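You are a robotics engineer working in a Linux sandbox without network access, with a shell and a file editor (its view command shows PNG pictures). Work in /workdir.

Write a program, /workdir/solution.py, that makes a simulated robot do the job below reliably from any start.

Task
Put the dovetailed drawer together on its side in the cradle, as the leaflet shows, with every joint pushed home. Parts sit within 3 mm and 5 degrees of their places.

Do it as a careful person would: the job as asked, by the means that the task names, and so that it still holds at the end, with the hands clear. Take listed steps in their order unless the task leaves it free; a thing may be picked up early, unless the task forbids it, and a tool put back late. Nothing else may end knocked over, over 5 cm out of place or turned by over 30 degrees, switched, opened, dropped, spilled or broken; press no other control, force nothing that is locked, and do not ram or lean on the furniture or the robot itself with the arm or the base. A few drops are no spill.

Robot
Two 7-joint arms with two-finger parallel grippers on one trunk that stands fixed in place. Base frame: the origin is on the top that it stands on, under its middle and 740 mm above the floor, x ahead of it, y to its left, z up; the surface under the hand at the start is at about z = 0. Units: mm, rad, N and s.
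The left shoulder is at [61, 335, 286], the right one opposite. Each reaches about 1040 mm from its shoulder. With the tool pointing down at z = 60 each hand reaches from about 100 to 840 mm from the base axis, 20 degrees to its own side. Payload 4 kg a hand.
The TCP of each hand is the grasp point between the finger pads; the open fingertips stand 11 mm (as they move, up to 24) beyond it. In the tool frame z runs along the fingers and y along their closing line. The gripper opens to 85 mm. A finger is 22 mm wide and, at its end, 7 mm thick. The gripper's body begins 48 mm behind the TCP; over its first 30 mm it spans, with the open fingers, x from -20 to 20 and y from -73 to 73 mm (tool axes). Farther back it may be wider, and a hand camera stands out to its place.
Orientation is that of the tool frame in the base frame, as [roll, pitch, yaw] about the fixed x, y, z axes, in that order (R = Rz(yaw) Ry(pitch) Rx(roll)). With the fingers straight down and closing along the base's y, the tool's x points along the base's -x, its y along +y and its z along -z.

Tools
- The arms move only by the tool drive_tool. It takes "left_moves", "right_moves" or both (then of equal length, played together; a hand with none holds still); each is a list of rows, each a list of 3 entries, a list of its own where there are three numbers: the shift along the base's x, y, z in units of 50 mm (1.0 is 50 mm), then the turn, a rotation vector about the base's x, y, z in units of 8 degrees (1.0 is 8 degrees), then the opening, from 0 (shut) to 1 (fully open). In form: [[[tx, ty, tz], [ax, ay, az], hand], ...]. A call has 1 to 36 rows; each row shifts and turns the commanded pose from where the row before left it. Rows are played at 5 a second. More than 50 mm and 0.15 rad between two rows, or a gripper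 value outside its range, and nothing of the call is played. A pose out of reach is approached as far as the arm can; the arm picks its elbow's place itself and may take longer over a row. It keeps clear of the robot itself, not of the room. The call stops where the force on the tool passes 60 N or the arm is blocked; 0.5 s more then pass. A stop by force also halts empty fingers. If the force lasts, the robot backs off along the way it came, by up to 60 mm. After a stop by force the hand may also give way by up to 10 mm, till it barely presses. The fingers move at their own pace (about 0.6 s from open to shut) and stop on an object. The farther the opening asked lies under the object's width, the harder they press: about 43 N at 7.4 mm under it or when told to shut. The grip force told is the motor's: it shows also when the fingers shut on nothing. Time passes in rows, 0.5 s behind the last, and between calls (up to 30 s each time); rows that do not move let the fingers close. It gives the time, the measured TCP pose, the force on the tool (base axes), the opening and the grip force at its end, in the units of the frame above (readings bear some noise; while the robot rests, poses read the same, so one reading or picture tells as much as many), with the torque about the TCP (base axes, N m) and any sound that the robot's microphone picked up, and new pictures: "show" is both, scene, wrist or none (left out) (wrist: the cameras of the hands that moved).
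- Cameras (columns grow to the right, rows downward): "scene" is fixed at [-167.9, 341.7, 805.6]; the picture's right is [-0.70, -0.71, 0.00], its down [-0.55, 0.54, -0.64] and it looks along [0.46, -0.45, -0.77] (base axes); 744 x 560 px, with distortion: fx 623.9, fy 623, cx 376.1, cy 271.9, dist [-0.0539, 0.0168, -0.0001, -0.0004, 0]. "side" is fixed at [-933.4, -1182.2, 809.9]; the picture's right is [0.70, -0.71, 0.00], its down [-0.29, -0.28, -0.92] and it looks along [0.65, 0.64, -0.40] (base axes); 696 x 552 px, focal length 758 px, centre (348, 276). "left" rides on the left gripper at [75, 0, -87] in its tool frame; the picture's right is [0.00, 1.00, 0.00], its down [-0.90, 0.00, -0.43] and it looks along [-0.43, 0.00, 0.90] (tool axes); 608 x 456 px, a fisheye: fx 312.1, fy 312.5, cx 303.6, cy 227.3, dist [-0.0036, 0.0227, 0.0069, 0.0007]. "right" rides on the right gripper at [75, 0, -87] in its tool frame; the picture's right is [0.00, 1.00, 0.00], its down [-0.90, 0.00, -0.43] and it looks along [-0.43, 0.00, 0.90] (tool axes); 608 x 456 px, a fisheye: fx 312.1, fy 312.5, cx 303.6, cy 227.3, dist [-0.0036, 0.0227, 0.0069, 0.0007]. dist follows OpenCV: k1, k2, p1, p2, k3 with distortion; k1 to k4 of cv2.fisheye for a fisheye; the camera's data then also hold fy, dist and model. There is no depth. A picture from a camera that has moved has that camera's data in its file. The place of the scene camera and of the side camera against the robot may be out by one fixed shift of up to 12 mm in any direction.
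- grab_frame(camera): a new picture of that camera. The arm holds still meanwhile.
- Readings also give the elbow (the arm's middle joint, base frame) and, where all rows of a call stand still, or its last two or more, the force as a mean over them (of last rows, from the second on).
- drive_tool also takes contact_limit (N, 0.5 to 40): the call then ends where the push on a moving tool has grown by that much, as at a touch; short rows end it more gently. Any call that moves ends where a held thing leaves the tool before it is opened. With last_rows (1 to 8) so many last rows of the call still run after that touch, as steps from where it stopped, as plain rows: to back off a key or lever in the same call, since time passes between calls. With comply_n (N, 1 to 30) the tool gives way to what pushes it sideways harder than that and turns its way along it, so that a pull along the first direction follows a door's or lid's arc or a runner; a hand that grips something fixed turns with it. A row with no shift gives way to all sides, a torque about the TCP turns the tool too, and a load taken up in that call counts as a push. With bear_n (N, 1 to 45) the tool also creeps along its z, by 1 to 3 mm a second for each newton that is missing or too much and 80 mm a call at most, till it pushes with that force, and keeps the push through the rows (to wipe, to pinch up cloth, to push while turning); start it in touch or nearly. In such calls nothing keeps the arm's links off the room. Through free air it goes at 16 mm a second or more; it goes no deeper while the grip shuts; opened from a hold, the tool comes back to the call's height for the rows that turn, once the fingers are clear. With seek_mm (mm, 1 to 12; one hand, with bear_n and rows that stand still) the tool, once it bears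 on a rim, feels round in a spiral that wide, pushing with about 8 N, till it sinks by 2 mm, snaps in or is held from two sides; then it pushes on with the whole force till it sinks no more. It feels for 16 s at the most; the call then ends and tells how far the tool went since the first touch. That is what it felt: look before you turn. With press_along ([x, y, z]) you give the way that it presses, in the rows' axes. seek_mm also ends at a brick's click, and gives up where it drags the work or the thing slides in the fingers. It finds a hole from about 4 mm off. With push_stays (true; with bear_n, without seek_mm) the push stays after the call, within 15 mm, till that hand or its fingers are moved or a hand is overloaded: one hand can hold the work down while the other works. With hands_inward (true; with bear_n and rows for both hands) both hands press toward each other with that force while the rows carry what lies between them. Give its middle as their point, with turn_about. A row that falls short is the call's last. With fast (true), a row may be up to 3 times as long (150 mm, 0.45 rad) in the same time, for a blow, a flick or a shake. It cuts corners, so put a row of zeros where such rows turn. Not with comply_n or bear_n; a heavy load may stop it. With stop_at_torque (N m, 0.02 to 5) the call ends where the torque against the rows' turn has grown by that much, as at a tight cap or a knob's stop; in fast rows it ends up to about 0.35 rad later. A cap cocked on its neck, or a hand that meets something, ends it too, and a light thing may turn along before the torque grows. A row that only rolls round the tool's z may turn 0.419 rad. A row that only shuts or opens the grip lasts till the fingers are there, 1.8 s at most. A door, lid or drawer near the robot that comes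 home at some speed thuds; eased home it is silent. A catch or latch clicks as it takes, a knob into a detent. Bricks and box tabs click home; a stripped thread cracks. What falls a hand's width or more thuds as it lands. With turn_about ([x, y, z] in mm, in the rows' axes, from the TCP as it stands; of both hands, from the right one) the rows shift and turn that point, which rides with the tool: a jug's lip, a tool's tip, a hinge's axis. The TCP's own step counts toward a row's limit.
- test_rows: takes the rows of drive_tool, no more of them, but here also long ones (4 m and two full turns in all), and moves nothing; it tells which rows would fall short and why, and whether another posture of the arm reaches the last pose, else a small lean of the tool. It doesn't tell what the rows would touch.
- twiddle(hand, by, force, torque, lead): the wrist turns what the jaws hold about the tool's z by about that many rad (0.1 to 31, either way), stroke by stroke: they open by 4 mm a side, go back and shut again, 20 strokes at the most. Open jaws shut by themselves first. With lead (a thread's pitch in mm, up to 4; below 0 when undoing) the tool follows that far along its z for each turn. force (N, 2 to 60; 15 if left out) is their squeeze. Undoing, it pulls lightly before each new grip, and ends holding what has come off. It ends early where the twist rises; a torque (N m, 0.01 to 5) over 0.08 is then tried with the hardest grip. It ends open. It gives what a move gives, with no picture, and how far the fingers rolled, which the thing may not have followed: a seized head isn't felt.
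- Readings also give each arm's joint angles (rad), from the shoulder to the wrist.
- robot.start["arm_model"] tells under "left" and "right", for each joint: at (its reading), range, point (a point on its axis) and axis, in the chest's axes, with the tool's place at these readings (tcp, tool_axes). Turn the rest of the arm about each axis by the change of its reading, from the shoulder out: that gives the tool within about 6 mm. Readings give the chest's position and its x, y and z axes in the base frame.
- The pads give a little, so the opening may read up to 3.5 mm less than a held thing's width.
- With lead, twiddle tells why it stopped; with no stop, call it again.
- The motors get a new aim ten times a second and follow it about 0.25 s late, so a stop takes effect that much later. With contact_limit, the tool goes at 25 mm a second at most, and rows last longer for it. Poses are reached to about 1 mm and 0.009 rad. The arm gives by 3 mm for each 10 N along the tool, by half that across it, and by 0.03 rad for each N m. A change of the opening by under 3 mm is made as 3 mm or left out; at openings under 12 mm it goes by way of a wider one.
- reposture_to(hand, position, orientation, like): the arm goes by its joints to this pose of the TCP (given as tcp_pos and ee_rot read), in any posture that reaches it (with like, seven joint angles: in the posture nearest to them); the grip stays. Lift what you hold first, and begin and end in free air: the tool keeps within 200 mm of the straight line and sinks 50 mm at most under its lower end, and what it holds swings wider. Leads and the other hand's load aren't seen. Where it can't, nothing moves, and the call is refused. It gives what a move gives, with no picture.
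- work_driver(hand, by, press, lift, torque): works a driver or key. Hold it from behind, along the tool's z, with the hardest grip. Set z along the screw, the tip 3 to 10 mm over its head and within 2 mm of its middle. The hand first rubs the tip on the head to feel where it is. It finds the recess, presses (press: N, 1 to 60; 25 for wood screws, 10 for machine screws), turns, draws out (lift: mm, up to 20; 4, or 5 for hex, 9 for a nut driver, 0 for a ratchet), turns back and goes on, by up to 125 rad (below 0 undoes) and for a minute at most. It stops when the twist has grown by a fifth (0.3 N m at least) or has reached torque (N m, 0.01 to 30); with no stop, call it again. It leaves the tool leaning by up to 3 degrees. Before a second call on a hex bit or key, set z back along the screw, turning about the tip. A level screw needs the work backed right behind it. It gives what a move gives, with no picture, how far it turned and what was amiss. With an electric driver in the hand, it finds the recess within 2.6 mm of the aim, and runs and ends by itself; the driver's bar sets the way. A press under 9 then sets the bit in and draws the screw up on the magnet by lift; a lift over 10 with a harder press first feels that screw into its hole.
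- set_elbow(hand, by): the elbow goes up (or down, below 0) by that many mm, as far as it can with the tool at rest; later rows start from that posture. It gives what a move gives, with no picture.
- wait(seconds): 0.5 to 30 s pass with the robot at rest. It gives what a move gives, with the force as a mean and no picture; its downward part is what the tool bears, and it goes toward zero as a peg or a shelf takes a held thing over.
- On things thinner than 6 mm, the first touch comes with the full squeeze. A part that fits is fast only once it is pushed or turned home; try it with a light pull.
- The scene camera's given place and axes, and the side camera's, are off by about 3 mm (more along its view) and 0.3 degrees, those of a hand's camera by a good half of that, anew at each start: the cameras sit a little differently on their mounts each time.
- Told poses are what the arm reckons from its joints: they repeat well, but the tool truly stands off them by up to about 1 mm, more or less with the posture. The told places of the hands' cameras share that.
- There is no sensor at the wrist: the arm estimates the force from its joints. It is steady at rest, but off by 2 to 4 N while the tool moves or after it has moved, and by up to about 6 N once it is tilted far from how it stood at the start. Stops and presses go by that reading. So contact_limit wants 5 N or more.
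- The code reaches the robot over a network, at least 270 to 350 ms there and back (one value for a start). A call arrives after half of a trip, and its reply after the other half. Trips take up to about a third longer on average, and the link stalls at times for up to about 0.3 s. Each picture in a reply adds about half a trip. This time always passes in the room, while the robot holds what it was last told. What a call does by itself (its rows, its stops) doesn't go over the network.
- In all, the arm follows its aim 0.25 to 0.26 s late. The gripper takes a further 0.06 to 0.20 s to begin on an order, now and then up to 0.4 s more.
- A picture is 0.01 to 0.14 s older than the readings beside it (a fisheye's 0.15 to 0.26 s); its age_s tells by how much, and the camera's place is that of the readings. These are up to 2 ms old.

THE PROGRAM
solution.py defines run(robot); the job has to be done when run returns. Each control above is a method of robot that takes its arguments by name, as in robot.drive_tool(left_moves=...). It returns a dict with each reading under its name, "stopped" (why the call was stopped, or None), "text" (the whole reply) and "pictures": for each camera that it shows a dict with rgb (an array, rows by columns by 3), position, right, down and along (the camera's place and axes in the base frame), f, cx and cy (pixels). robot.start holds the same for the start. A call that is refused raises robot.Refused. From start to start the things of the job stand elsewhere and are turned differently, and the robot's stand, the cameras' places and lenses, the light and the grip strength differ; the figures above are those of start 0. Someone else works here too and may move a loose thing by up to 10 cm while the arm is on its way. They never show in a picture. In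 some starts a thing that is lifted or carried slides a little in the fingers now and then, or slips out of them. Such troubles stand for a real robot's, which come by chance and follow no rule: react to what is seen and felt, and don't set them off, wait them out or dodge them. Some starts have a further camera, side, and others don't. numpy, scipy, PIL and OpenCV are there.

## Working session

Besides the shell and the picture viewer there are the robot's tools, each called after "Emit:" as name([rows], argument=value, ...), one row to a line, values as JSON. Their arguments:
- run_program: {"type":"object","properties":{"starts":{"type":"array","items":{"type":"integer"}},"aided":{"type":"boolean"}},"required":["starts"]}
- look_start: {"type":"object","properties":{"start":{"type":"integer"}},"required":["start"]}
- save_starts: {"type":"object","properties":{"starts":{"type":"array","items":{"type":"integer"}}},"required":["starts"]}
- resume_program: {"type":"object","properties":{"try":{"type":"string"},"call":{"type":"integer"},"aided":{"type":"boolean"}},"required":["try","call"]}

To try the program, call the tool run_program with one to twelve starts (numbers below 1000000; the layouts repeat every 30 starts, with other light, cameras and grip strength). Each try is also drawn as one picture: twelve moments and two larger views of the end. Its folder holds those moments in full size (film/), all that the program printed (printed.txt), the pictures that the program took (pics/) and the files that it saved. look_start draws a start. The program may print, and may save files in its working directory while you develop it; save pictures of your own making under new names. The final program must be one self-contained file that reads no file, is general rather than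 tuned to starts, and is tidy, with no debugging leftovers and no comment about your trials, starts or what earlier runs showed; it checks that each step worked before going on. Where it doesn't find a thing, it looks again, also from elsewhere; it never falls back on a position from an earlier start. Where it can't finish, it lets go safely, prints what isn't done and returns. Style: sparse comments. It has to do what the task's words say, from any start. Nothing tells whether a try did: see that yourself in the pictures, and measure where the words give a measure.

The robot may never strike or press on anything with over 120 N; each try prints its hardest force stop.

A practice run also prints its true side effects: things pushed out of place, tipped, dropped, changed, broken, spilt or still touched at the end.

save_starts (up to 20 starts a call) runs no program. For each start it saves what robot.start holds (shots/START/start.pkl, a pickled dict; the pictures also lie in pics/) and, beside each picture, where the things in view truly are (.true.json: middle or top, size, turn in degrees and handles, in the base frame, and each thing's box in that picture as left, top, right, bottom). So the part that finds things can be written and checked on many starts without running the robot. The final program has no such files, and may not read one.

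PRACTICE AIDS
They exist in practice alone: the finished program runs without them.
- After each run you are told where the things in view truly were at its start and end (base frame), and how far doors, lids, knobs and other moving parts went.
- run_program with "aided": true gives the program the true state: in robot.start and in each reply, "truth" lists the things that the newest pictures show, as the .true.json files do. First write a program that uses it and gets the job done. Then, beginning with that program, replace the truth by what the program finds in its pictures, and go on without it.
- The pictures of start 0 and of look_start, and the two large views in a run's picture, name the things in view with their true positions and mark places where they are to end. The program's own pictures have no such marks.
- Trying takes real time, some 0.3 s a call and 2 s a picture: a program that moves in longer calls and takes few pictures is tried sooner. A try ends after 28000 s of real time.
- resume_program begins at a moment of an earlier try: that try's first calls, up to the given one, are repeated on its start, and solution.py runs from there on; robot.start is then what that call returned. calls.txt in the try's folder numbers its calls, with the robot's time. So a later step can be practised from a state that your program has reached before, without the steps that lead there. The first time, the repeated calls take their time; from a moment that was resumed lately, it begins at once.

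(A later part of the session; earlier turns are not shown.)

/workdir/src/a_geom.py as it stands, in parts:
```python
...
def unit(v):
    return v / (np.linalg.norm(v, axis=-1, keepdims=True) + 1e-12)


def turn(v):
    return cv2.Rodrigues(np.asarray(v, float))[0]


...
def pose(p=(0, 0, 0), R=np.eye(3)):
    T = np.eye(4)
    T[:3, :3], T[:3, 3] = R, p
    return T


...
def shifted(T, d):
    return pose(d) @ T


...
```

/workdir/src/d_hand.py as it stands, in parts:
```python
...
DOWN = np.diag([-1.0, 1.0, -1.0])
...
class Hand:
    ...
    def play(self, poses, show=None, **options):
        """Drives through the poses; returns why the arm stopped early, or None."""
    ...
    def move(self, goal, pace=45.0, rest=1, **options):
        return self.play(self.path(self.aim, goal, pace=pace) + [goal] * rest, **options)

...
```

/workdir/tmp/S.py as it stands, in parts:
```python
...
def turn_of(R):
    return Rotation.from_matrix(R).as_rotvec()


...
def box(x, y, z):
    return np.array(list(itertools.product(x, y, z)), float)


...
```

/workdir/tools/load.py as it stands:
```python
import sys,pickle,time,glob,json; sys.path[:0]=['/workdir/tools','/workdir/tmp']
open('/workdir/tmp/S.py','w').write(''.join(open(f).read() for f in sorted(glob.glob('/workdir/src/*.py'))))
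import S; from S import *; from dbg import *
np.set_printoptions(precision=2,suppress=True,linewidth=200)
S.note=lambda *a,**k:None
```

View /workdir/tmp/b.png

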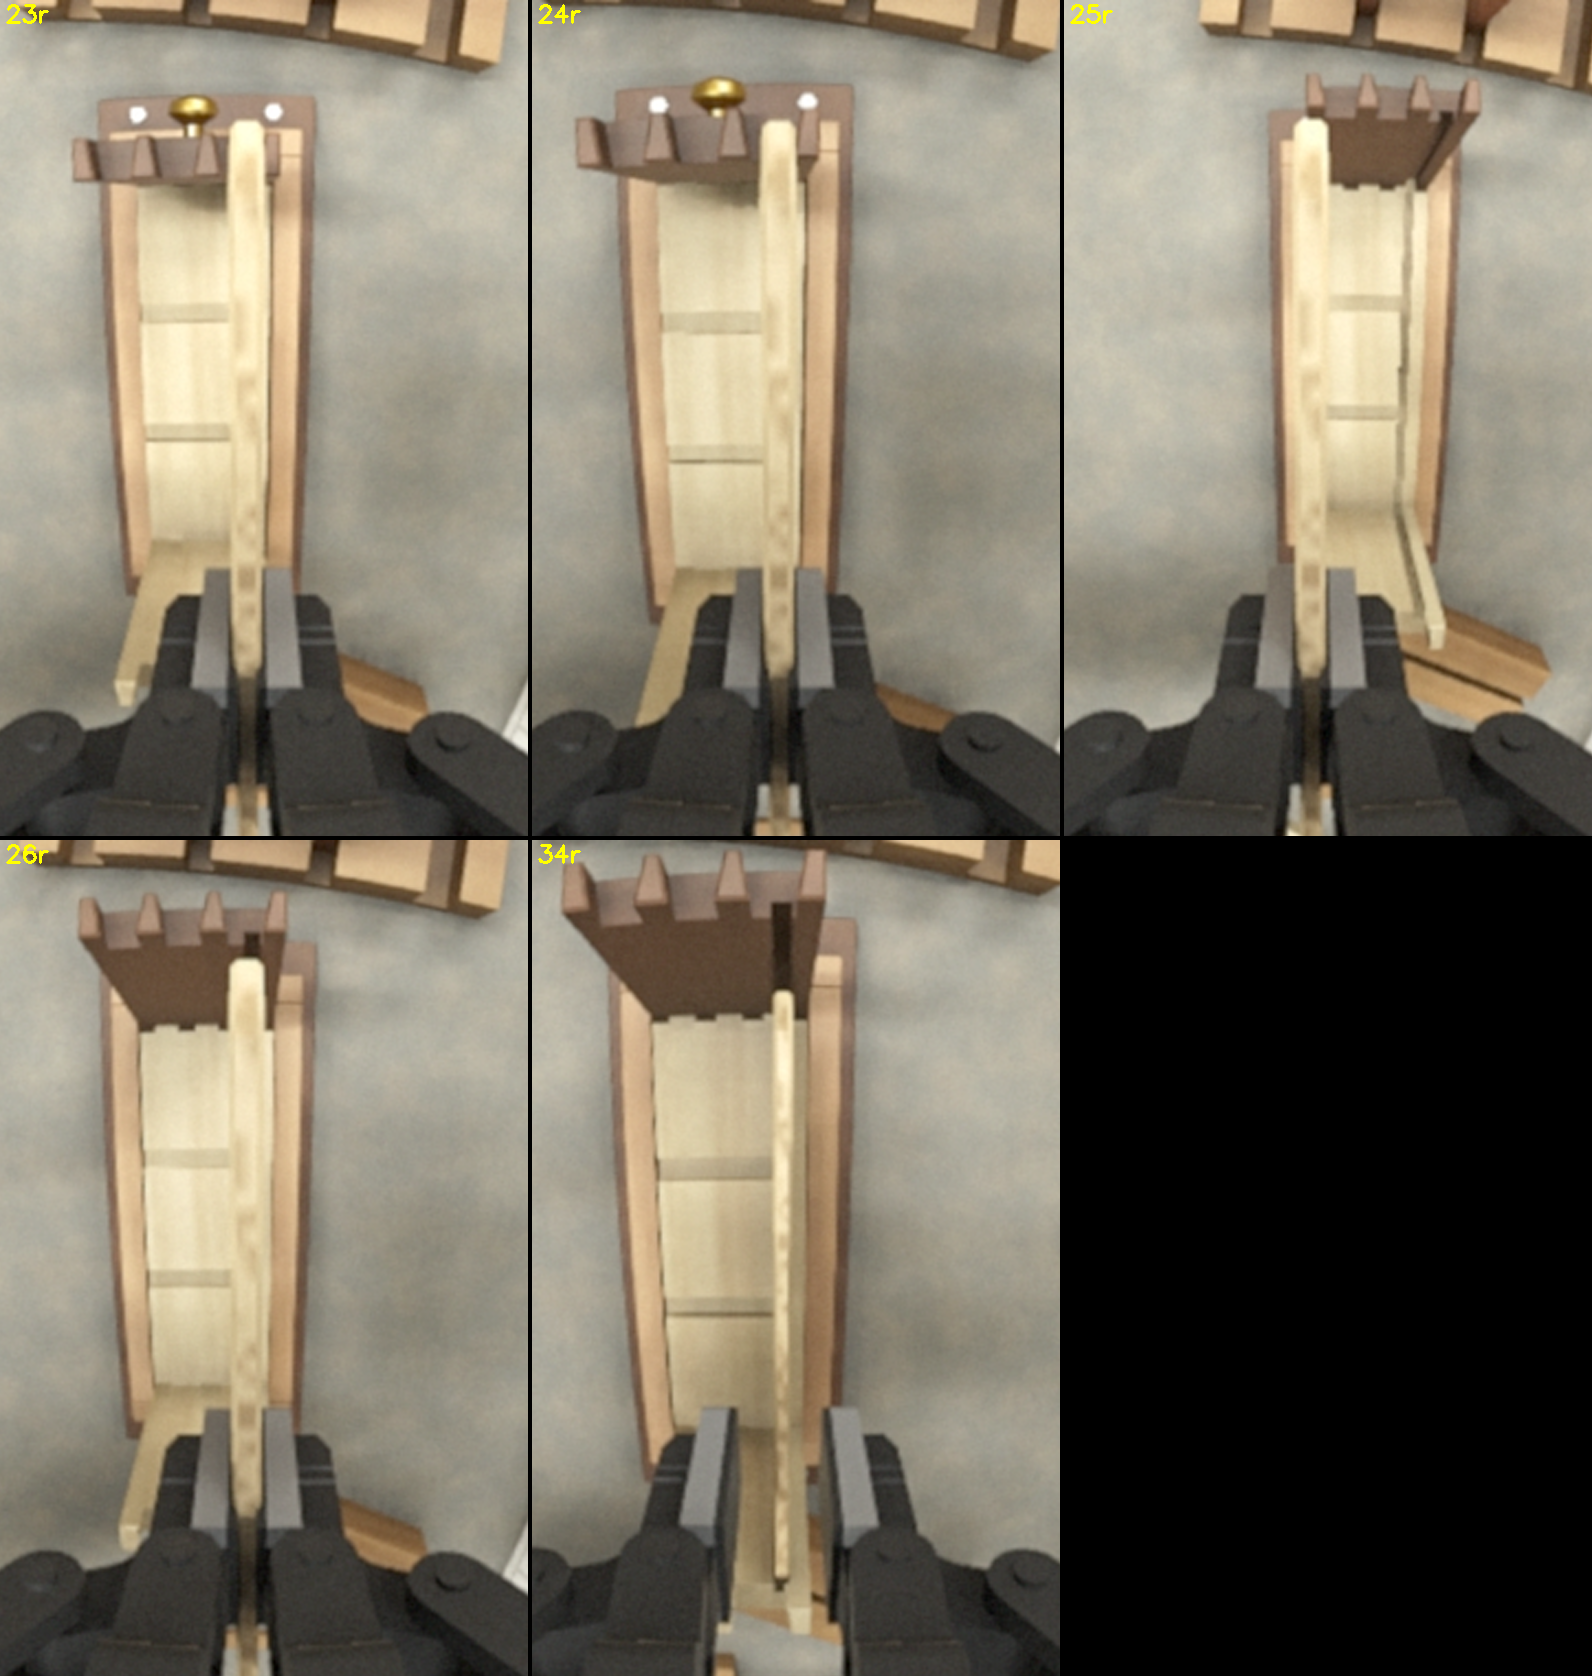

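```bash
cd /workdir; cat tools/x1.py tools/x2.py | cut -c1-220; ls runs | head -14; for r in runs/00[3-9]*; do echo $r $(wc -l < $r/printed.txt); done
```

```text
def run(robot):
    L,R=Hand(robot,'left'),Hand(robot,'right')
    for h in (L,R): h.calibrate(h.view())
    R.move(pose([330,-480,330],DOWN))
    side=pose([220,-80,15]); c=np.array([370,121,60.])+9.5*np.array([np.cos(49*DEG),np.sin(49*DEG),0]); front=pose(c,turn(139*DEG*Z))
    Rg=turn((139-180)*DEG*Z)@DOWN
    L.move(pose(c+[0,0,110],turn(0*Z)@DOWN),rest=2,show='wrist'); v=L.view()
    front,f=refine(v,FRONT,front,[3,3,1,.003,.003,.05]); print(tw(front),f.quality); keep('front',v)
    G=pose(front[:3,3]+[0,0,42],turn(heading(-front[:3,0])*Z)@DOWN)
    L.move(shifted(G,[0,0,60])); L.move(G,contact_limit=8); L.grip(0); rep(L,'grip')
    hold=inv(L.tool)@front; print('hold',tw(hold))
    hold=pose([hold[0,3],0,hold[2,3]],np.round(hold[:3,:3]))
    L.move(shifted(G,[0,0,130]))
    goal=lambda: side@pose([0,89,54])@inv(hold)
    L.play(L.route([shifted(goal(),[0,0,130])])[0]); rep(L,'over')
    for h in (60,18,16):
        L.move(shifted(goal(),[0,0,h]),rest=2,show='wrist'); v=L.view(); keep('hover',v,hold=hold,side=side)
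        hold,side,f=both(v,FRONT,hold,side,[2,.3,2,.003,.02,.003]); print(h,'hold',tw(hold),'side',tw(side),f.quality,np.sqrt(np.diag(f.covariance)))
    for dx,dy in [(0,0.5),(0.7,.5),(1.4,.5),(-.7,.5),(-1.4,.5),(0,-1),(0,2)]:
        L.move(shifted(goal(),[dx,dy,14]),rest=2)
        print('--- off',tw(inv(side@pose([0,89,54]))@L.tool@hold))
        L.move(shifted(goal(),[dx,dy,-3]),pace=2,contact_limit=12); rep(L,'down'); print('   now',tw(inv(side@pose([0,89,54]))@L.tool@hold))
        L.play([L.aim]*5,bear_n=20); rep(L,'bear'); print('   now',tw(inv(side@pose([0,89,54]))@L.tool@hold))
        L.move(shifted(L.aim,[0,0,20]),pace=4,show='wrist',rest=2); rep(L,'up')
        v=L.view(); keep('hover',v,hold=hold,side=side)
        hold,side,f=both(v,FRONT,hold,side,[2,.3,2,.003,.02,.003]); print('hold',tw(hold),'side',tw(side),f.quality)
def run(robot):
    L,R=Hand(robot,'left'),Hand(robot,'right')
    tr=[]
    for h in (L,R):
        v=h.view(); h.calibrate(v); v=h.view(); keep('start',v,hand=h.name,width=h.width,truth=robot.start['truth'])
    for h in (L,R):
        h.move(pose([h.aim[0,3],h.aim[1,3],max(340,h.aim[2,3])],h.aim[:3,:3]))
    L.play(L.route([pose([300,450,360],DOWN)])[0])
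    for h,spots,park in ((R,[(410,-360),(410,-110),(230,-130),(230,-430)],(300,-520,360)),(L,[(410,300),(410,80),(230,60),(230,250)],(300,450,360))):
        for x,y in spots:
            for yaw in (0,-.4,.4,-.8,.8):
                r=h.route([pose([x,y,330],turn(yaw*Z)@DOWN)])
                if r: break
            st=h.play(r[0]+[r[0][-1]]*2,show='wrist')
            keep('survey',h.view(),hand=h.name,width=h.width,truth=h.reply['truth'])
        r=h.route([pose(park,DOWN)])
        if r: h.play(r[0])
003_start0
004_start0
005_start0
006_start0
007_start0
008_start0
009_start0
010_start0
010_start1
011_start33
011_start38
011_start40
011_start43
011_start45
runs/003_start0 40
runs/004_start0 103
runs/005_start0 49
runs/006_start0 0
runs/007_start0 0
runs/008_start0 30
runs/009_start0 56
```

```bash
cd /workdir; head -60 runs/004_start0/printed.txt | cut -c1-150; cat tools/x_common.py | cut -c1-200; ls -la runs/013_start61 | head -20
```

```text
over front [-0.43 -0.37 -0.2 ] [ 0.0004 -0.0004 -0.002 ] [ 0.045  0.503 -0.719  1.983  0.45   0.82   2.841] 6.2
settle [-0.03  0.53  0.1 ] [-0.0001 -0.0026  0.007 ]
settle [ 0.77 -0.27 -0.2 ] [ 0.0005 -0.0018 -0.002 ]
settle [-0.63 -0.27 -0.2 ] [ 0.0005 -0.0018 -0.002 ]
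settle [ 0.17  0.53 -0.1 ] [-0.0063  0.0028 -0.002 ]
at front [-0.43 -0.07  0.7 ] [ 0.0058  0.0042 -0.002 ] [ 0.091  0.564 -0.667  2.014  0.515  0.742  2.782] 11.7
time_s: 13.9
left_tcp_pos: [376.0, 128.4, 101.8]
left_ee_rot: [3.138, -0.007, 2.431]
left_force: [-0.1, 0.1, 0.5]
left_mean force: [0.74, -0.35, 0.01]
left_wrist_torque: [-0.1, 0.09, -0.08]
left_grip_width: 12.0
left_finger_force: 43.3
left_joint angles: [0.093, 0.565, -0.665, 2.016, 0.517, 0.738, 2.775]
left_elbow: [282.2, 316.0, 643.0]
right_tcp_pos: [349.9, -299.3, 300.1]
right_ee_rot: [3.141, 0.002, 3.14]
right_force: [0.3, 2.2, 0.0]
right_mean force: [0.36, 2.18, -0.06]
right_wrist_torque: [-0.27, 0.06, 0.03]
right_grip_width: 85.3
right_finger_force: 0.0
right_joint angles: [-1.133, 0.55, -1.826, 1.878, 0.538, 1.436, 2.327]
right_elbow: [139.1, -530.0, 648.2]
left joints allow a turn about the tool's z of: [0.873, -6.283]
chest position: [-0.1, -0.0, 285.8]
chest axes: [[1.0, 0.0, 0.0], [0.0, 1.0, 0.0], [0.0, 0.0, 1.0]]
front in hand [-0.23 -0.57  0.5 ] [-0.0009 -0.0019 -0.005 ] [-0.215  0.387 -1.066  1.754  0.361  1.215  2.913] 15.5
time_s: 17.9
left_tcp_pos: [300.2, 60.1, 259.2]
left_ee_rot: [-3.136, 0.007, -3.14]
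left_force: [0.7, 0.8, -1.3]
left_wrist_torque: [-0.02, 0.18, -0.1]
left_grip_width: 12.0
left_finger_force: 42.6
left_joint angles: [0.122, 0.288, -0.908, 1.805, 0.25, 1.161, 2.032]
left_elbow: [175.1, 323.9, 691.0]
right_tcp_pos: [349.9, -299.3, 300.1]
right_ee_rot: [3.141, 0.002, 3.14]
right_force: [0.5, 2.1, 0.0]
right_wrist_torque: [-0.25, 0.09, 0.03]
right_grip_width: 85.3
right_finger_force: 0.0
right_joint angles: [-1.133, 0.55, -1.826, 1.878, 0.538, 1.436, 2.327]
right_elbow: [139.1, -530.0, 648.2]
left joints allow a turn about the tool's z of: [2.094, -5.411]
chest position: [-0.1, -0.0, 285.8]
chest axes: [[1.0, 0.0, 0.0], [0.0, 1.0, 0.0], [0.0, 0.0, 1.0]]
inner face [-0.6   0.53  0.14] [-0.001  -0.0002 -0.0056] [-0.435  1.861 -2.288  2.48   1.644  1.215  2.714] 25.3
inner face [-0.1  -0.67 -0.59] [-0.002   0.0016 -0.004 ] [-0.344  1.874 -2.086  2.468  1.888  1.133  2.641] 27.0
edge [0.5  0.23 0.61] [-0.      0.0007  0.0032] [-0.449  1.841 -2.051  2.477  1.819  1.049  2.693] 31.9
outer [-0.3   0.63 -0.27] [-0.002   0.0007  0.0032] [-0.407  1.833 -2.037  2.468  1.861  1.052  2.658] 36.6
STOPPED stopped in row 1 (left hand): the force on the tool changed by as much as was asked; the commanded pose now lies on the row's line, as far alo
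time_s: 50.7
left_tcp_pos: [375.9, 127.8, 101.9]
left_ee_rot: [3.14, -0.003, 2.429]
left_force: [1.5, 1.3, 0.3]
left_wrist_torque: [-0.27, 0.3, -0.08]
left_grip_width: 12.0

import pickle
np.set_printoptions(precision=2,suppress=True,linewidth=200)
LOG=[]
def keep(tag,view,**k):
    d=dict(view.__dict__); d['rgb']=view.rgb.astype(np.uint8); d['hand']=None
    LOG.append((tag,d,k)); pickle.dump(LOG,open('log.pkl','wb'))
def truth(reply,name):
    t=reply['truth']; t=t['things'] if isinstance(t,dict) else t
    return [x for x in t if x['name']==name]
def tw(T): return twist_of(T)*[1,1,1,1e3,1e3,1e3]
def refine(view,shape,T,spread,blockers=(),reaches=(8,6,4,3,2,1.5,1,1)):
    lay=lambda x:[(view,shape,view.from_base@T@twist(x),[view.hand]+[(s,view.from_base@S) for s,S in blockers])]
    f=Fit(lay,spread,reaches); return T@twist(f.x),f
def both(view,shape,hold,side,hs,ss=[1,1,1,.004,.004,.004],reaches=(5,3.5,2.5,1.8,1.2,1,1)):
    def lay(x):
        A=inv(view.mount)@hold@twist(x[:6]); B=view.from_base@side@twist(x[6:])
        return [(view,shape,A,[view.hand]),(view,SIDE,B,[view.hand,(shape,A),(RAILS,B)])]
    f=Fit(lay,list(hs)+list(ss),reaches); return hold@twist(f.x[:6]),side@twist(f.x[6:]),f
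RAILS=Solid(cradle_pieces())
def rep(h,tag): print(tag,'p',h.tool[:3,3],'f',h.force,'t',h.reply[h.name+'_wrist_torque'],'w',h.width,h.squeeze,'|',h.reply['stopped'],'|',[l for l in h.reply['text'].split('\n') if not l.startswith(
total 29476
drwxr-xr-x  4 agent agent     4096 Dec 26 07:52 .
drwxr-xr-x 29 agent agent     4096 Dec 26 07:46 ..
-rw-r--r--  1 agent agent     3148 Jan  1  1970 calls.txt
drwxr-xr-x  2 agent agent     4096 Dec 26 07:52 film
-rw-r--r--  1 agent agent  1432556 Jan  1  1970 film.png
-rw-r--r--  1 agent agent 28652250 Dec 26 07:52 log.pkl
-rw-r--r--  1 agent agent     7655 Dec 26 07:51 notes.txt
drwxr-xr-x  2 agent agent     4096 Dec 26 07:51 pics
-rw-r--r--  1 agent agent       70 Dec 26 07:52 printed.txt
-rw-r--r--  1 agent agent    57959 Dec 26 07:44 solution.py
```

```bash
cd /workdir; cat > tools/x3.py <<'E'
import pickle
def run(robot):
    L=Hand(robot,'left'); out=[]
    T=pose([300,40,230],DOWN)
    L.move(T,rest=2)
    def rec(tag): out.append((tag,L.aim.copy(),L.tool.copy(),L.joints.copy(),L.force.copy(),L.reply['time_s']))
    rec('start')
    for ax,name in ((X,'x'),(Y,'y'),(Z,'z')):
        for s in (1,-1):
            for i in range(24):
                L.play([shifted(L.aim,0.15*s*ax)]); rec(name)
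    for i in range(4):
        L.play([L.aim]); rec('hold')
    for i in range(20):
        L.play([shifted(L.aim,-1.0*Z)]); rec('down')
    for i in range(16):
        L.play([L.aim@pose(R=turn(0.001*Z))]); rec('yaw')
    for i in range(10):
        L.play([shifted(L.aim,0.15*X)],contact_limit=10); rec('xcl')
    for i in range(10):
        L.play([shifted(L.aim,0.15*X)],comply_n=10); rec('xcomply')
    pickle.dump((out,robot.start['arm_model']),open('m.pkl','wb'))
E
cat src/a_geom.py src/b_parts.py src/c_fit.py src/d_hand.py tools/x3.py > solution.py
```

```text
(no output)
```

Emit:
run_program(starts=[0], aided=true)

```text
start 0: the program ran to its end; ended at 209 s after 205 calls; force stops 0; side effects: none; picture: runs/014_start0/film.png
truly, at the start (base frame, mm): drawer front middle [370.0, 121.0, 60.0], turned 49.0 degrees; drawer back middle [241.0, 146.0, 68.0], turned 3.0 degrees; drawer bottom middle [256.0, -271.0, 60.0], turned 20.0 degrees; divider middle [141.0, 141.0, 60.0], turned 3.0 degrees; divider middle [191.0, 143.0, 60.0], turned 3.0 degrees; upper drawer side middle [172.0, -435.0, 6.0], turned 102.0 degrees; drawer leaflet middle [533.0, -220.0, 133.0], turned -97.0 degrees; carton leaflet middle [531.0, 255.0, 133.0], turned 90.0 degrees; panel block middle [256.0, -273.0, 15.0], turned -70.0 degrees; board rest middle [270.0, -375.0, 7.0], turned -90.0 degrees; slim diamond middle [370.0, 275.0, 10.0], turned -83.0 degrees; lower drawer side middle [220.0, -80.0, 15.0], turned -90.0 degrees; slim diamond middle [370.0, 370.0, 10.0], turned -99.0 degrees; slim diamond middle [275.0, 322.0, 10.0], turned -86.0 degrees; slotted block middle [166.0, 142.0, 15.0], turned 3.0 degrees; slim diamond middle [180.0, 275.0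, 10.0], turned -96.0 degrees
truly, at the end (base frame, mm): drawer front middle [370.0, 121.0, 60.0], turned 49.0 degrees; drawer back middle [241.0, 146.0, 68.0], turned 3.0 degrees; drawer bottom middle [256.0, -271.0, 60.0], turned 20.0 degrees; divider middle [141.0, 141.0, 60.0], turned 3.0 degrees; divider middle [191.0, 143.0, 60.0], turned 3.0 degrees; upper drawer side middle [172.0, -435.0, 6.0], turned 102.0 degrees; drawer leaflet middle [533.0, -220.0, 133.0], turned -97.0 degrees; lower drawer side middle [220.0, -80.0, 15.0], turned -90.0 degrees; slotted block middle [166.0, 142.0, 15.0], turned 3.0 degrees; slim diamond middle [370.0, 275.0, 10.0], turned -83.0 degrees; slim diamond middle [180.0, 275.0, 10.0], turned -96.0 degrees; panel block middle [256.0, -273.0, 15.0], turned -70.0 degrees; board rest middle [270.0, -375.0, 7.0], turned -90.0 degrees; carton leaflet middle [531.0, 255.0, 133.0], turned 90.0 degrees; slim diamond middle [275.0, 322.0, 10.0], turned -86.0 degrees; slim diamond middle [370.0, 370.0, 10.0], turned -99.0 degrees
```

```bash
cd /workdir; cat > tools/t13.py <<'E'
from load import *
out,model=pickle.load(open('runs/014_start0/m.pkl','rb'))
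A0=out[0][1]; q0=out[0][3]; last=None
for i,(tag,aim,tool,q,f,t) in enumerate(out):
    key=np.round(q*1000).astype(int)
    if last is None or np.abs(key-last).max()>0:
        print(i,tag,'aim',(aim[:3,3]-A0[:3,3]),'tool',(tool[:3,3]-A0[:3,3]),np.round(turn_of(tool[:3,:3]@A0[:3,:3].T)*1000).astype(int),'dq',np.round((q-q0)*1000).astype(int))
    last=key
print(q0)
E
python tools/t13.py | cut -c1-130
```

```text
0 start aim [0. 0. 0.] tool [-0.4 -0.2 -0.1] [ 0 -2  1] dq [0 0 0 0 0 0 0]
1 x aim [0.15 0.   0.  ] tool [-0.2 -0.1  0. ] [ 0 -2  1] dq [-2  0  0  0  0  0  0]
6 x aim [0.9 0.  0. ] tool [0.8 0.1 0. ] [0 0 2] dq [-2  1  0 -2  0  1  2]
7 x aim [1.05 0.   0.  ] tool [0.5 0.  0.3] [ 0 -2  1] dq [-2  0  0 -2  0  1  0]
10 x aim [1.5 0.  0. ] tool [1.3 0.6 0. ] [ 0 -2  2] dq [-5  0  0 -2  0  1  4]
11 x aim [1.65 0.   0.  ] tool [1.2 0.5 0. ] [ 0 -2  1] dq [-3  0  0 -2  0  1  4]
15 x aim [2.25 0.   0.  ] tool [ 1.6  0.1 -0.1] [0 0 1] dq [-3  1  0 -4  0  1  4]
23 x aim [3.45 0.   0.  ] tool [ 2.1 -0.4  0.2] [ 0 -2  1] dq [-2  3  2 -7  1  3  4]
24 x aim [3.6 0.  0. ] tool [ 2.2 -0.4  0.2] [ 0 -2  1] dq [-3  3  0 -7  1  3  4]
29 x aim [2.85 0.   0.  ] tool [1.7 0.3 0.1] [ 0 -2  1] dq [-3  1  0 -4  0  1  4]
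42 x aim [0.9 0.  0. ] tool [-0.1  0.2  0. ] [ 0 -2  1] dq [-2  0  0  0  0  0  2]
58 y aim [0.  1.5 0. ] tool [0.3 0.8 0.1] [-2 -2  2] dq [-5 -2 -1  2 -2  0  4]
59 y aim [0.   1.65 0.  ] tool [ 0.3  0.8 -0.1] [ 0 -2  1] dq [-3 -2 -1  2  0  0  2]
65 y aim [0.   2.55 0.  ] tool [ 0.   2.3 -0.2] [-2 -2  2] dq [-9 -6 -1  5 -2 -2  7]
66 y aim [0.  2.7 0. ] tool [ 0.   2.3 -0.2] [ 0 -2  1] dq [-9 -6 -1  5 -2 -2  5]
82 y aim [0.  2.1 0. ] tool [-0.2  1.1 -0.1] [0 0 1] dq [-5 -2 -1  2  0  0  4]
83 y aim [0.   1.95 0.  ] tool [0.1 1.8 0. ] [ 0 -2  1] dq [-7 -4 -1  3 -2  0  5]
90 y aim [0.  0.9 0. ] tool [ 0.3  1.1 -0.1] [0 0 1] dq [-5 -2 -1  0  0  0  4]
95 y aim [0.   0.15 0.  ] tool [-0.6  0.2  0.1] [ 0 -2  1] dq [-2 -2 -1  0  0  0  0]
99 z aim [0.   0.   0.45] tool [-0.5  0.3  1.2] [ 0 -2  1] dq [-3 -4 -1 -2 -2  3  0]
100 z aim [0.  0.  0.6] tool [-0.5  0.2  1.1] [ 0 -2  1] dq [-3 -2 -1 -2 -2  3  0]
104 z aim [0.  0.  1.2] tool [-0.4  0.4  2.1] [ 0 -2  1] dq [-3 -4 -3 -4 -2  7  2]
106 z aim [0.  0.  1.5] tool [-0.4  0.3  2. ] [ 0 -2  1] dq [-3 -4 -1 -4 -2  7  2]
109 z aim [0.   0.   1.95] tool [-0.4  0.2  3.1] [ 0 -2  1] dq [-3 -6 -3 -5 -4  8  4]
110 z aim [0.  0.  2.1] tool [-0.4  0.2  3. ] [ 0 -2  1] dq [-3 -6 -3 -5 -4  8  2]
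111 z aim [0.   0.   2.25] tool [-0.4  0.2  3.1] [ 0 -2  1] dq [-3 -6 -3 -5 -4  8  4]
114 z aim [0.  0.  2.7] tool [-0.3  0.3  4.1] [ 0 -2  1] dq [-5 -7 -3 -7 -4 12  4]
118 z aim [0.  0.  3.3] tool [-0.5  0.3  4.7] [ 0 -2  1] dq [-5 -7 -3 -9 -6 15  5]
124 z aim [0. 0. 3.] tool [-0.5  0.5  3.6] [ 0 -2  1] dq [-5 -6 -3 -7 -4 12  4]
125 z aim [0.   0.   2.85] tool [-0.4  0.5  3.7] [ 0 -2  1] dq [-5 -7 -3 -7 -4 12  4]
129 z aim [0.   0.   2.25] tool [-0.5  0.2  2.7] [ 0 -2  1] dq [-3 -6 -3 -5 -4  8  2]
130 z aim [0.  0.  2.1] tool [-0.5  0.2  2.7] [ 0 -2  1] dq [-5 -6 -3 -5 -4  8  2]
134 z aim [0.  0.  1.5] tool [-0.1 -0.1  2.1] [0 0 1] dq [-3 -2 -3 -5 -2  8  2]
135 z aim [0.   0.   1.35] tool [-0.1  0.   2.4] [ 0 -2  1] dq [-3 -4 -3 -5 -2  8  2]
137 z aim [0.   0.   1.05] tool [-0.1  0.1  1.4] [ 0 -2  1] dq [-3 -2 -3 -4  0  5  0]
142 z aim [0.  0.  0.3] tool [0.1 0.  0.3] [ 0 -2  1] dq [-3  0 -1 -2  0  1  0]
149 down aim [ 0.  0. -1.] tool [-0.1  0.  -0.8] [ 0 -2  1] dq [-2  1 -1  0  1 -2 -2]
150 down aim [ 0.  0. -2.] tool [-0.1  0.  -1.7] [ 0 -2  1] dq [-2  1 -1  3  1 -6 -2]
151 down aim [ 0.  0. -3.] tool [-0.2  0.1 -2.8] [ 0 -2  1] dq [-2  3 -1  5  3 -7 -3]
152 down aim [ 0.  0. -4.] tool [-0.3 -0.1 -4. ] [ 0 -2  1] dq [  0   5  -1   7   5 -11  -5]
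153 down aim [ 0.  0. -5.] tool [ 0.1 -0.1 -5. ] [ 0 -2  1] dq [  0   7   0   9   5 -14  -5]
154 down aim [ 0.  0. -6.] tool [-0.1  0.  -6.1] [ 0 -2  1] dq [  0   8   0  12   7 -18  -7]
155 down aim [ 0.  0. -7.] tool [-0.2  0.3 -7.2] [ 0 -2  1] dq [  2   8   0  14   8 -21  -8]
156 down aim [ 0.  0. -8.] tool [-0.2  0.1 -8.1] [ 0 -2  1] dq [  2  10   0  16   8 -25  -8]
157 down aim [ 0.  0. -9.] tool [-0.3  0.3 -9.2] [ 0 -2  1] dq [  2  12   0  17  10 -28 -10]
158 down aim [  0.   0. -10.] tool [  0.   -0.1 -10.4] [ 0 -2  1] dq [  2  14   2  19  12 -32 -12]
159 down aim [  0.   0. -11.] tool [ -0.1  -0.1 -10.3] [ 0 -2  1] dq [  2  14   2  19  12 -30 -10]
160 down aim [  0.   0. -12.] tool [ -0.1   0.2 -11.4] [ 0 -2  1] dq [  4  15   2  21  12 -34 -12]
161 down aim [  0.   0. -13.] tool [ -0.2  -0.2 -12.5] [ 0 -2  1] dq [  4  17   2  24  14 -39 -14]
162 down aim [  0.   0. -14.] tool [  0.1   0.1 -13.7] [ 0 -2  1] dq [  5  19   4  26  15 -41 -15]
163 down aim [  0.   0. -15.] tool [ -0.1   0.  -14.7] [ 0 -2  1] dq [  5  21   4  28  17 -44 -17]
164 down aim [  0.   0. -16.] tool [ -0.1   0.  -15.7] [ 0 -2  1] dq [  5  22   4  30  19 -47 -17]
165 down aim [  0.   0. -17.] tool [  0.1   0.1 -16.9] [ 0 -2  1] dq [  7  22   4  31  19 -51 -19]
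166 down aim [  0.   0. -18.] tool [  0.1   0.  -18.1] [ 0 -2  1] dq [  7  24   6  33  21 -54 -21]
167 down aim [  0.   0. -19.] tool [  0.   -0.1 -18.9] [ 0 -2  1] dq [  7  26   6  37  22 -58 -21]
168 down aim [  0.   0. -20.] tool [ -0.2   0.  -20.3] [ 0 -2  1] dq [  9  28   6  38  22 -61 -22]
169 yaw aim [  0.   0. -20.] tool [ -0.2   0.  -20.2] [ 0 -2  1] dq [  9  28   6  38  22 -60 -22]
172 yaw aim [  0.   0. -20.] tool [ -0.2  -0.1 -20.1] [-2 -2 -9] dq [  7  28   4  38  24 -60 -14]
181 yaw aim [  0.   0. -20.] tool [ -0.1   0.  -20.2] [  0  -2 -18] dq [  5  28   2  38  24 -60  -7]
191 xcl aim [  1.05   0.   -20.  ] tool [  0.7   0.7 -20.1] [  0  -2 -18] dq [  2  28   2  38  24 -60  -3]
194 xcl aim [  1.5   0.  -20. ] tool [  1.1   0.3 -20. ] [  0  -2 -18] dq [  4  29   2  37  26 -60  -3]
202 xcomply aim [  2.7   0.  -20. ] tool [  1.5  -0.4 -19.8] [  0  -2 -18] dq [  4  31   2  33  26 -58  -5]
[ 0.41  0.3  -0.6   1.82  0.19  1.07  2.06]
```

```bash
cd /workdir; cat > tools/x3.py <<'E'
import pickle
def run(robot):
    L=Hand(robot,'left'); out=[]; rng=np.random.default_rng(1)
    T=pose([300,40,230],DOWN)
    L.move(T,rest=2)
    def rec(tag): out.append((tag,L.aim.copy(),L.tool.copy(),L.joints.copy(),L.force.copy(),L.reply['time_s']))
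    rec('start')
    for size in (0.3,0.7,1.3,2.5,6,20):
        for i in range(40):
            d=unit(rng.normal(size=3)-0.5*(L.aim[:3,3]-T[:3,3])/(size+1))*size
            G=shifted(L.aim,d); L.play([G,G]); rec('r%g'%size)
    L.move(T,rest=2); rec('start')
    for s in (1,-1):
        for i in range(50):
            G=shifted(L.aim,0.2*s*X); L.play([G,G]); rec('x')
    for i in range(30):
        G=shifted(L.aim,[*rng.normal(size=2)*0.3,-1.5]); L.play([G,G]); rec('dn')
    L.move(pose(T[:3,3],turn(0.7*Z)@DOWN),rest=2); rec('start')
    for i in range(40):
        G=shifted(L.aim,0.2*X); L.play([G,G]); rec('x45')
    pickle.dump((out,robot.start['arm_model']),open('m.pkl','wb'))
E
cat src/a_geom.py src/b_parts.py src/c_fit.py src/d_hand.py tools/x3.py > solution.py
```

```text
(no output)
```

Emit:
run_program(starts=[0], aided=true)

```text
start 0: the program ran to its end; ended at 505 s after 413 calls; force stops 0; side effects: none; picture: runs/015_start0/film.png
truly, at the start (base frame, mm): drawer front middle [370.0, 121.0, 60.0], turned 49.0 degrees; drawer back middle [241.0, 146.0, 68.0], turned 3.0 degrees; drawer bottom middle [256.0, -271.0, 60.0], turned 20.0 degrees; divider middle [141.0, 141.0, 60.0], turned 3.0 degrees; divider middle [191.0, 143.0, 60.0], turned 3.0 degrees; upper drawer side middle [172.0, -435.0, 6.0], turned 102.0 degrees; drawer leaflet middle [533.0, -220.0, 133.0], turned -97.0 degrees; carton leaflet middle [531.0, 255.0, 133.0], turned 90.0 degrees; panel block middle [256.0, -273.0, 15.0], turned -70.0 degrees; board rest middle [270.0, -375.0, 7.0], turned -90.0 degrees; slim diamond middle [370.0, 275.0, 10.0], turned -83.0 degrees; lower drawer side middle [220.0, -80.0, 15.0], turned -90.0 degrees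; slim diamond middle [370.0, 370.0, 10.0], turned -99.0 degrees; slim diamond middle [275.0, 322.0, 10.0], turned -86.0 degrees; slotted block middle [166.0, 142.0, 15.0], turned 3.0 degrees; slim diamond middle [180.0, 275.0, 10.0], turned -96.0 degrees
truly, at the end (base frame, mm): drawer front middle [370.0, 121.0, 60.0], turned 49.0 degrees; drawer back middle [241.0, 146.0, 68.0], turned 3.0 degrees; drawer bottom middle [256.0, -271.0, 60.0], turned 20.0 degrees; divider middle [141.0, 141.0, 60.0], turned 3.0 degrees; divider middle [191.0, 143.0, 60.0], turned 3.0 degrees; upper drawer side middle [172.0, -435.0, 6.0], turned 102.0 degrees; drawer leaflet middle [533.0, -220.0, 133.0], turned -97.0 degrees; lower drawer side middle [220.0, -80.0, 15.0], turned -90.0 degrees; slotted block middle [166.0, 142.0, 15.0], turned 3.0 degrees; slim diamond middle [370.0, 275.0, 10.0], turned -83.0 degrees; panel block middle [256.0, -273.0, 15.0], turned -70.0 degrees; board rest middle [270.0, -375.0, 7.0], turned -90.0 degrees; slim diamond middle [180.0, 275.0, 10.0], turned -96.0 degrees; carton leaflet middle [531.0, 255.0, 133.0], turned 90.0 degrees; slim diamond middle [275.0, 322.0, 10.0], turned -86.0 degrees; slim diamond middle [370.0, 370.0, 10.0], turned -99.0 degrees
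```

```bash
cd /workdir; cat > tools/t13.py <<'E'
from load import *
out,model=pickle.load(open('runs/015_start0/m.pkl','rb'))
A0=out[0][1]
E={}
for tag,aim,tool,q,f,t in out: E.setdefault(tag,[]).append(np.r_[tool[:3,3]-aim[:3,3],turn_of(tool[:3,:3]@aim[:3,:3].T)*1000])
for k,v in E.items():
    v=np.array(v); print(k,'mean',v.mean(0),'sd',v.std(0),'ac',[round(np.corrcoef(v[1:,i],v[:-1,i])[0,1],2) for i in range(3)])
for k in ('r0.7','r2.5','r20'):
    print(k); L=[o for o in out if o[0]==k]
    for a,b in list(zip(L,L[1:]))[:14]: print('  step',b[1][:3,3]-a[1][:3,3],'moved',b[2][:3,3]-a[2][:3,3],'err',b[2][:3,3]-b[1][:3,3])
for k in ('x','x45'):
    last=None
    for o in out:
        if o[0]!=k: continue
        p=o[2][:3,3]-A0[:3,3]
        if last is None or np.linalg.norm(p-last)>0.25: print(k,o[1][:3,3]-A0[:3,3],p)
        last=p
E
python tools/t13.py | cut -c1-170
```

```text
start mean [-0.37 -0.5   0.   -0.43 -2.36  1.26] sd [0.45 0.65 0.08 1.18 0.51 0.47] ac [np.float64(-1.0), np.float64(1.0), np.float64(-1.0)]
r0.3 mean [ 0.32  0.25  0.06  0.41 -2.    0.59] sd [0.25 0.27 0.28 0.   0.   0.  ] ac [np.float64(0.52), np.float64(0.68), np.float64(0.53)]
r0.7 mean [ 0.45  0.05  0.1   0.41 -1.95  0.59] sd [0.31 0.32 0.36 0.   0.31 0.  ] ac [np.float64(-0.14), np.float64(0.25), np.float64(-0.1)]
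r1.3 mean [ 0.45 -0.32  0.1   0.36 -1.9   0.64] sd [0.33 0.35 0.3  0.31 0.44 0.22] ac [np.float64(0.06), np.float64(0.21), np.float64(0.08)]
r2.5 mean [ 0.32 -0.53  0.34  0.16 -1.55  0.69] sd [0.28 0.29 0.3  0.66 0.84 0.3 ] ac [np.float64(-0.02), np.float64(0.29), np.float64(0.13)]
r6 mean [ 0.09 -0.75  0.46  0.11 -1.4   0.67] sd [0.31 0.32 0.27 0.71 0.92 0.26] ac [np.float64(-0.06), np.float64(0.04), np.float64(0.41)]
r20 mean [-0.19 -0.68  0.56 -0.39 -1.4   0.77] sd [0.34 0.28 0.29 0.98 0.92 0.38] ac [np.float64(0.29), np.float64(0.07), np.float64(0.28)]
x mean [-0.33 -0.75  0.24  0.41 -2.    0.59] sd [0.39 0.25 0.31 0.   0.   0.  ] ac [np.float64(0.38), np.float64(0.29), np.float64(0.87)]
dn mean [-0.15 -0.64  0.27  0.41 -1.6   0.59] sd [0.21 0.29 0.31 0.   0.8  0.  ] ac [np.float64(0.02), np.float64(-0.1), np.float64(-0.36)]
x45 mean [-0.27 -0.82  0.23 -1.49 -3.81 -0.06] sd [0.24 0.38 0.47 0.14 0.17 0.76] ac [np.float64(-0.15), np.float64(0.4), np.float64(0.9)]
r0.7
  step [ 0.09  0.67 -0.17] moved [-0.2  1.4  0.2] err [0.07 0.73 0.57]
  step [-0.63  0.22 -0.19] moved [ 0.   0.  -0.1] err [0.71 0.51 0.66]
  step [-0.34 -0.27  0.55] moved [-0.6 -0.9 -0.1] err [ 0.45 -0.13  0.01]
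  step [-0.59  0.36  0.14] moved [-0.7  0.8  0.1] err [ 0.33  0.31 -0.03]
  step [-0.43 -0.3  -0.47] moved [ 0.   0.  -0.1] err [0.76 0.61 0.34]
  step [ 0.16 -0.58 -0.36] moved [-0.2 -1.1 -0.5] err [0.4  0.09 0.2 ]
  step [0.68 0.02 0.16] moved [0.  0.1 0. ] err [-0.28  0.17  0.04]
  step [ 0.59 -0.32  0.2 ] moved [ 1.6 -0.1 -0.1] err [ 0.73  0.39 -0.26]
  step [ 0.23  0.35 -0.57] moved [0.  0.  0.1] err [0.51 0.04 0.4 ]
  step [ 0.47 -0.35 -0.38] moved [ 0.4 -0.6 -1.2] err [ 0.43 -0.2  -0.42]
  step [-0.33 -0.05  0.62] moved [0.1 0.  1.1] err [ 0.86 -0.15  0.07]
  step [-0.44  0.12 -0.53] moved [-0.9  0.6  0.1] err [0.4  0.33 0.7 ]
  step [-0.05  0.66  0.23] moved [0. 0. 0.] err [ 0.46 -0.33  0.47]
  step [-0.34  0.11  0.6 ] moved [-0.5  0.6 -0.2] err [ 0.3   0.16 -0.34]
r2.5
  step [ 0.03 -0.52  2.44] moved [ 0.8 -0.5  1.9] err [ 0.75 -0.43 -0.44]
  step [ 1.14 -2.18  0.46] moved [ 0.3 -2.1  1.2] err [-0.09 -0.35  0.31]
  step [ 0.55  1.84 -1.6 ] moved [ 0.8  1.5 -1.5] err [ 0.16 -0.69  0.41]
  step [-0.95  1.49 -1.78] moved [-0.4  1.8 -1.8] err [ 0.71 -0.37  0.38]
  step [-1.73  0.13  1.8 ] moved [-2.2 -0.1  2.1] err [ 0.24 -0.6   0.69]
  step [-2.36  0.49  0.66] moved [-2.3  0.9 -0.3] err [ 0.3  -0.2  -0.27]
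  step [ 2.23 -0.56  0.98] moved [ 2.4 -0.9  1.1] err [ 0.47 -0.54 -0.16]
  step [-1.74 -1.59 -0.82] moved [-1.7 -1.5 -0.1] err [ 0.52 -0.45  0.56]
  step [ 2.16  0.5  -1.15] moved [ 1.6  0.2 -1. ] err [-0.05 -0.75  0.71]
  step [ 2.16  1.26 -0.13] moved [ 3.1  1.4 -0.3] err [ 0.89 -0.6   0.55]
  step [-0.56 -0.91 -2.26] moved [-0.8 -0.6 -1.9] err [ 0.66 -0.29  0.91]
  step [ 0.64 -0.47 -2.37] moved [ 0.2 -0.4 -2.9] err [ 0.22 -0.22  0.38]
  step [ 0.84 -2.34  0.27] moved [ 1.  -2.8  0. ] err [ 0.37 -0.68  0.11]
  step [-0.79  2.17 -0.95] moved [-0.6  2.3 -1.1] err [ 0.57 -0.55 -0.04]
r20
  step [ 5.69  2.12 19.06] moved [ 6.3  2.1 19.3] err [ 0.39 -0.75  1.12]
  step [  0.06  -4.79 -19.42] moved [ -0.2  -4.8 -20.3] err [ 0.13 -0.76  0.24]
  step [ -3.72  16.33 -10.93] moved [ -3.7  16.3 -10.7] err [ 0.14 -0.79  0.47]
  step [  1.34 -19.54   4.04] moved [  1.2 -19.7   4.3] err [-0.   -0.95  0.73]
  step [14.59 -3.14 13.31] moved [15.2 -2.8 13.4] err [ 0.61 -0.61  0.82]
  step [ 5.33  6.49 18.15] moved [ 5.2  5.9 18.3] err [ 0.48 -1.2   0.97]
  step [  5.63  -5.09 -18.5 ] moved [  4.6  -4.5 -18.8] err [-0.55 -0.62  0.67]
  step [-17.66   7.11  -6.14] moved [-17.4   6.9  -6. ] err [-0.3  -0.82  0.82]
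  step [16.6  11.06 -1.4 ] moved [17.  11.1 -1.7] err [ 0.1  -0.79  0.52]
  step [ -6.82  10.97 -15.27] moved [ -7.3  11.2 -14.6] err [-0.38 -0.55  1.19]
  step [-15.74   6.64 -10.41] moved [-15.5   6.3 -10.9] err [-0.14 -0.89  0.69]
  step [ -4.96 -12.7   14.63] moved [ -4.8 -11.9  14.5] err [ 0.01 -0.09  0.56]
  step [ 6.26 -1.53 18.93] moved [ 6.4 -2.5 19.3] err [ 0.15 -1.06  0.93]
  step [  0.64  12.06 -15.94] moved [  0.2  12.6 -16.3] err [-0.29 -0.52  0.57]
x [0.2 0.  0. ] [-0.1 -1.2  0. ]
x [0.4 0.  0. ] [ 0.4 -0.6  0. ]
x [1.6 0.  0. ] [ 1.2 -1.1  0. ]
x [2. 0. 0.] [ 2.  -0.4  0. ]
x [3. 0. 0.] [ 2.6 -1.3 -0.1]
x [3.4 0.  0. ] [ 3.3 -0.6  0. ]
x [4.4 0.  0. ] [ 4.  -1.1 -0.3]
x [4.8 0.  0. ] [ 4.9 -0.5  0. ]
x [5.8 0.  0. ] [ 5.6 -1.3 -0.1]
x [6.4 0.  0. ] [ 6.3 -0.6 -0.1]
x [7.2 0.  0. ] [ 6.6 -1.2 -0.4]
x [7.8 0.  0. ] [ 7.6 -0.4  0.9]
x [8.4 0.  0. ] [ 8.2 -1.1  1. ]
x [9.2 0.  0. ] [ 9.  -0.3  0.6]
x [9.8 0.  0. ] [ 9.8 -1.   0.7]
x [9.4 0.  0. ] [ 9.3 -0.4  0.5]
x [9.2 0.  0. ] [ 9.3 -0.6  0.3]
x [8.6 0.  0. ] [ 7.9 -0.8  0.3]
x [7.2 0.  0. ] [ 6.4 -0.7  0.4]
x [5.8 0.  0. ] [ 4.9 -0.8  0.6]
x [4.4 0.  0. ] [ 3.5 -0.8  0.2]
x [3. 0. 0.] [ 1.9 -0.6  0.3]
x [1.6 0.  0. ] [ 0.7 -0.8  0.3]
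x [0.2 0.  0. ] [ 0.1 -1.5  0.1]
x [0. 0. 0.] [-0.8 -0.4  0.3]
x45 [0.2 0.  0. ] [ 0.  -1.3 -0.1]
x45 [0.8 0.  0. ] [ 0.9 -0.4 -0.4]
x45 [1.6 0.  0. ] [ 1.7 -1.1 -0.3]
x45 [2.4 0.  0. ] [ 2.2 -0.3 -0.3]
x45 [3. 0. 0.] [ 3.  -1.2 -0.4]
x45 [3.8 0.  0. ] [ 3.7 -0.3  0.9]
x45 [4.4 0.  0. ] [ 4.5 -1.1  0.7]
x45 [5.2 0.  0. ] [ 5.3 -0.4  0.8]
x45 [5.8 0.  0. ] [ 5.9 -1.2  0.5]
x45 [6.6 0.  0. ] [ 6.5 -0.4  0.5]
x45 [7.2 0.  0. ] [ 7.1 -1.1  0.6]
x45 [8. 0. 0.] [ 8.1 -0.3  0.6]
```

```bash
cd /workdir; cat > tools/t14.py <<'E'
from load import *
out,model=pickle.load(open('runs/015_start0/m.pkl','rb'))
for tags in (('r0.3','r0.7','r1.3'),('r2.5','r6'),('r20',),('x',),('dn',)):
    P=np.array([o[2][:3,3] for o in out if o[0] in tags]); P=P[np.r_[True,np.linalg.norm(np.diff(P,axis=0),axis=1)>0.4]]; P=P-P.mean(0)
    res=[]
    for k0 in ((.707,.707,0),(.707,-.707,0),(0,0,1)):
        g=np.arange(-.2,.201,.008); K=box(g,g,g)+k0
        a=np.abs(np.exp(2j*np.pi*K@P.T).mean(1)); i=a.argmax(); res.append((K[i].round(3),a[i].round(2)))
    print(tags,len(P),res)
# drift against rounding models
A=np.array([o[1][:3,3] for o in out]); Tl=np.array([o[2][:3,3] for o in out]); tags=[o[0] for o in out]
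d=np.diff(A,axis=0)
for q in (0,0.05,0.1,0.25,0.5):
    C=A[0]+np.r_[[[0,0,0]],np.cumsum(np.round(d/q)*q if q else d,0)]
    print(q,(Tl-C)[1:241].std(0),[ (Tl-C)[1+40*i:41+40*i].mean(0) for i in (0,2,5)])
E
python tools/t14.py | cut -c1-250
```

```text
('r0.3', 'r0.7', 'r1.3') 70 [(array([0.51, 0.64, 0.02]), np.float64(0.45)), (array([ 0.59, -0.9 ,  0.16]), np.float64(0.32)), (array([0.1 , 0.14, 1.07]), np.float64(0.3))]
('r2.5', 'r6') 80 [(array([0.71, 0.68, 0.13]), np.float64(0.35)), (array([ 0.71, -0.68,  0.17]), np.float64(0.33)), (array([-0.04, -0.13,  0.83]), np.float64(0.37))]
('r20',) 40 [(array([0.65, 0.62, 0.18]), np.float64(0.58)), (array([ 0.71, -0.6 ,  0.1 ]), np.float64(0.54)), (array([-0.05, -0.07,  0.86]), np.float64(0.54))]
('x',) 24 [(array([ 0.7 ,  0.64, -0.05]), np.float64(0.81)), (array([ 0.72, -0.67, -0.07]), np.float64(0.49)), (array([ 0.06, -0.05,  0.8 ]), np.float64(0.53))]
('dn',) 30 [(array([0.67, 0.71, 0.01]), np.float64(0.77)), (array([ 0.51, -0.56, -0.01]), np.float64(0.57)), (array([ 0.2 , -0.2 ,  0.99]), np.float64(0.52))]
0 [0.38 0.48 0.36] [array([0.32, 0.25, 0.06]), array([ 0.45, -0.32,  0.1 ]), array([-0.19, -0.68,  0.56])]
0.05 [0.41 0.44 0.36] [array([ 0.35,  0.31, -0.07]), array([ 0.53, -0.11, -0.01]), array([-0.25, -0.39,  0.37])]
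0.1 [0.3  0.29 0.3 ] [array([0.2 , 0.23, 0.08]), array([0.06, 0.16, 0.08]), array([-0.05,  0.2 ,  0.18])]
0.25 [0.67 0.79 0.39] [array([ 0.55,  0.12, -0.18]), array([-0.05, -1.02, -0.07]), array([-0.84, -1.77,  0.27])]
0.5 [1.19 0.88 0.62] [array([-0.45,  0.77,  0.46]), array([1.31, 2.42, 0.18]), array([0.1 , 2.71, 0.05])]
```

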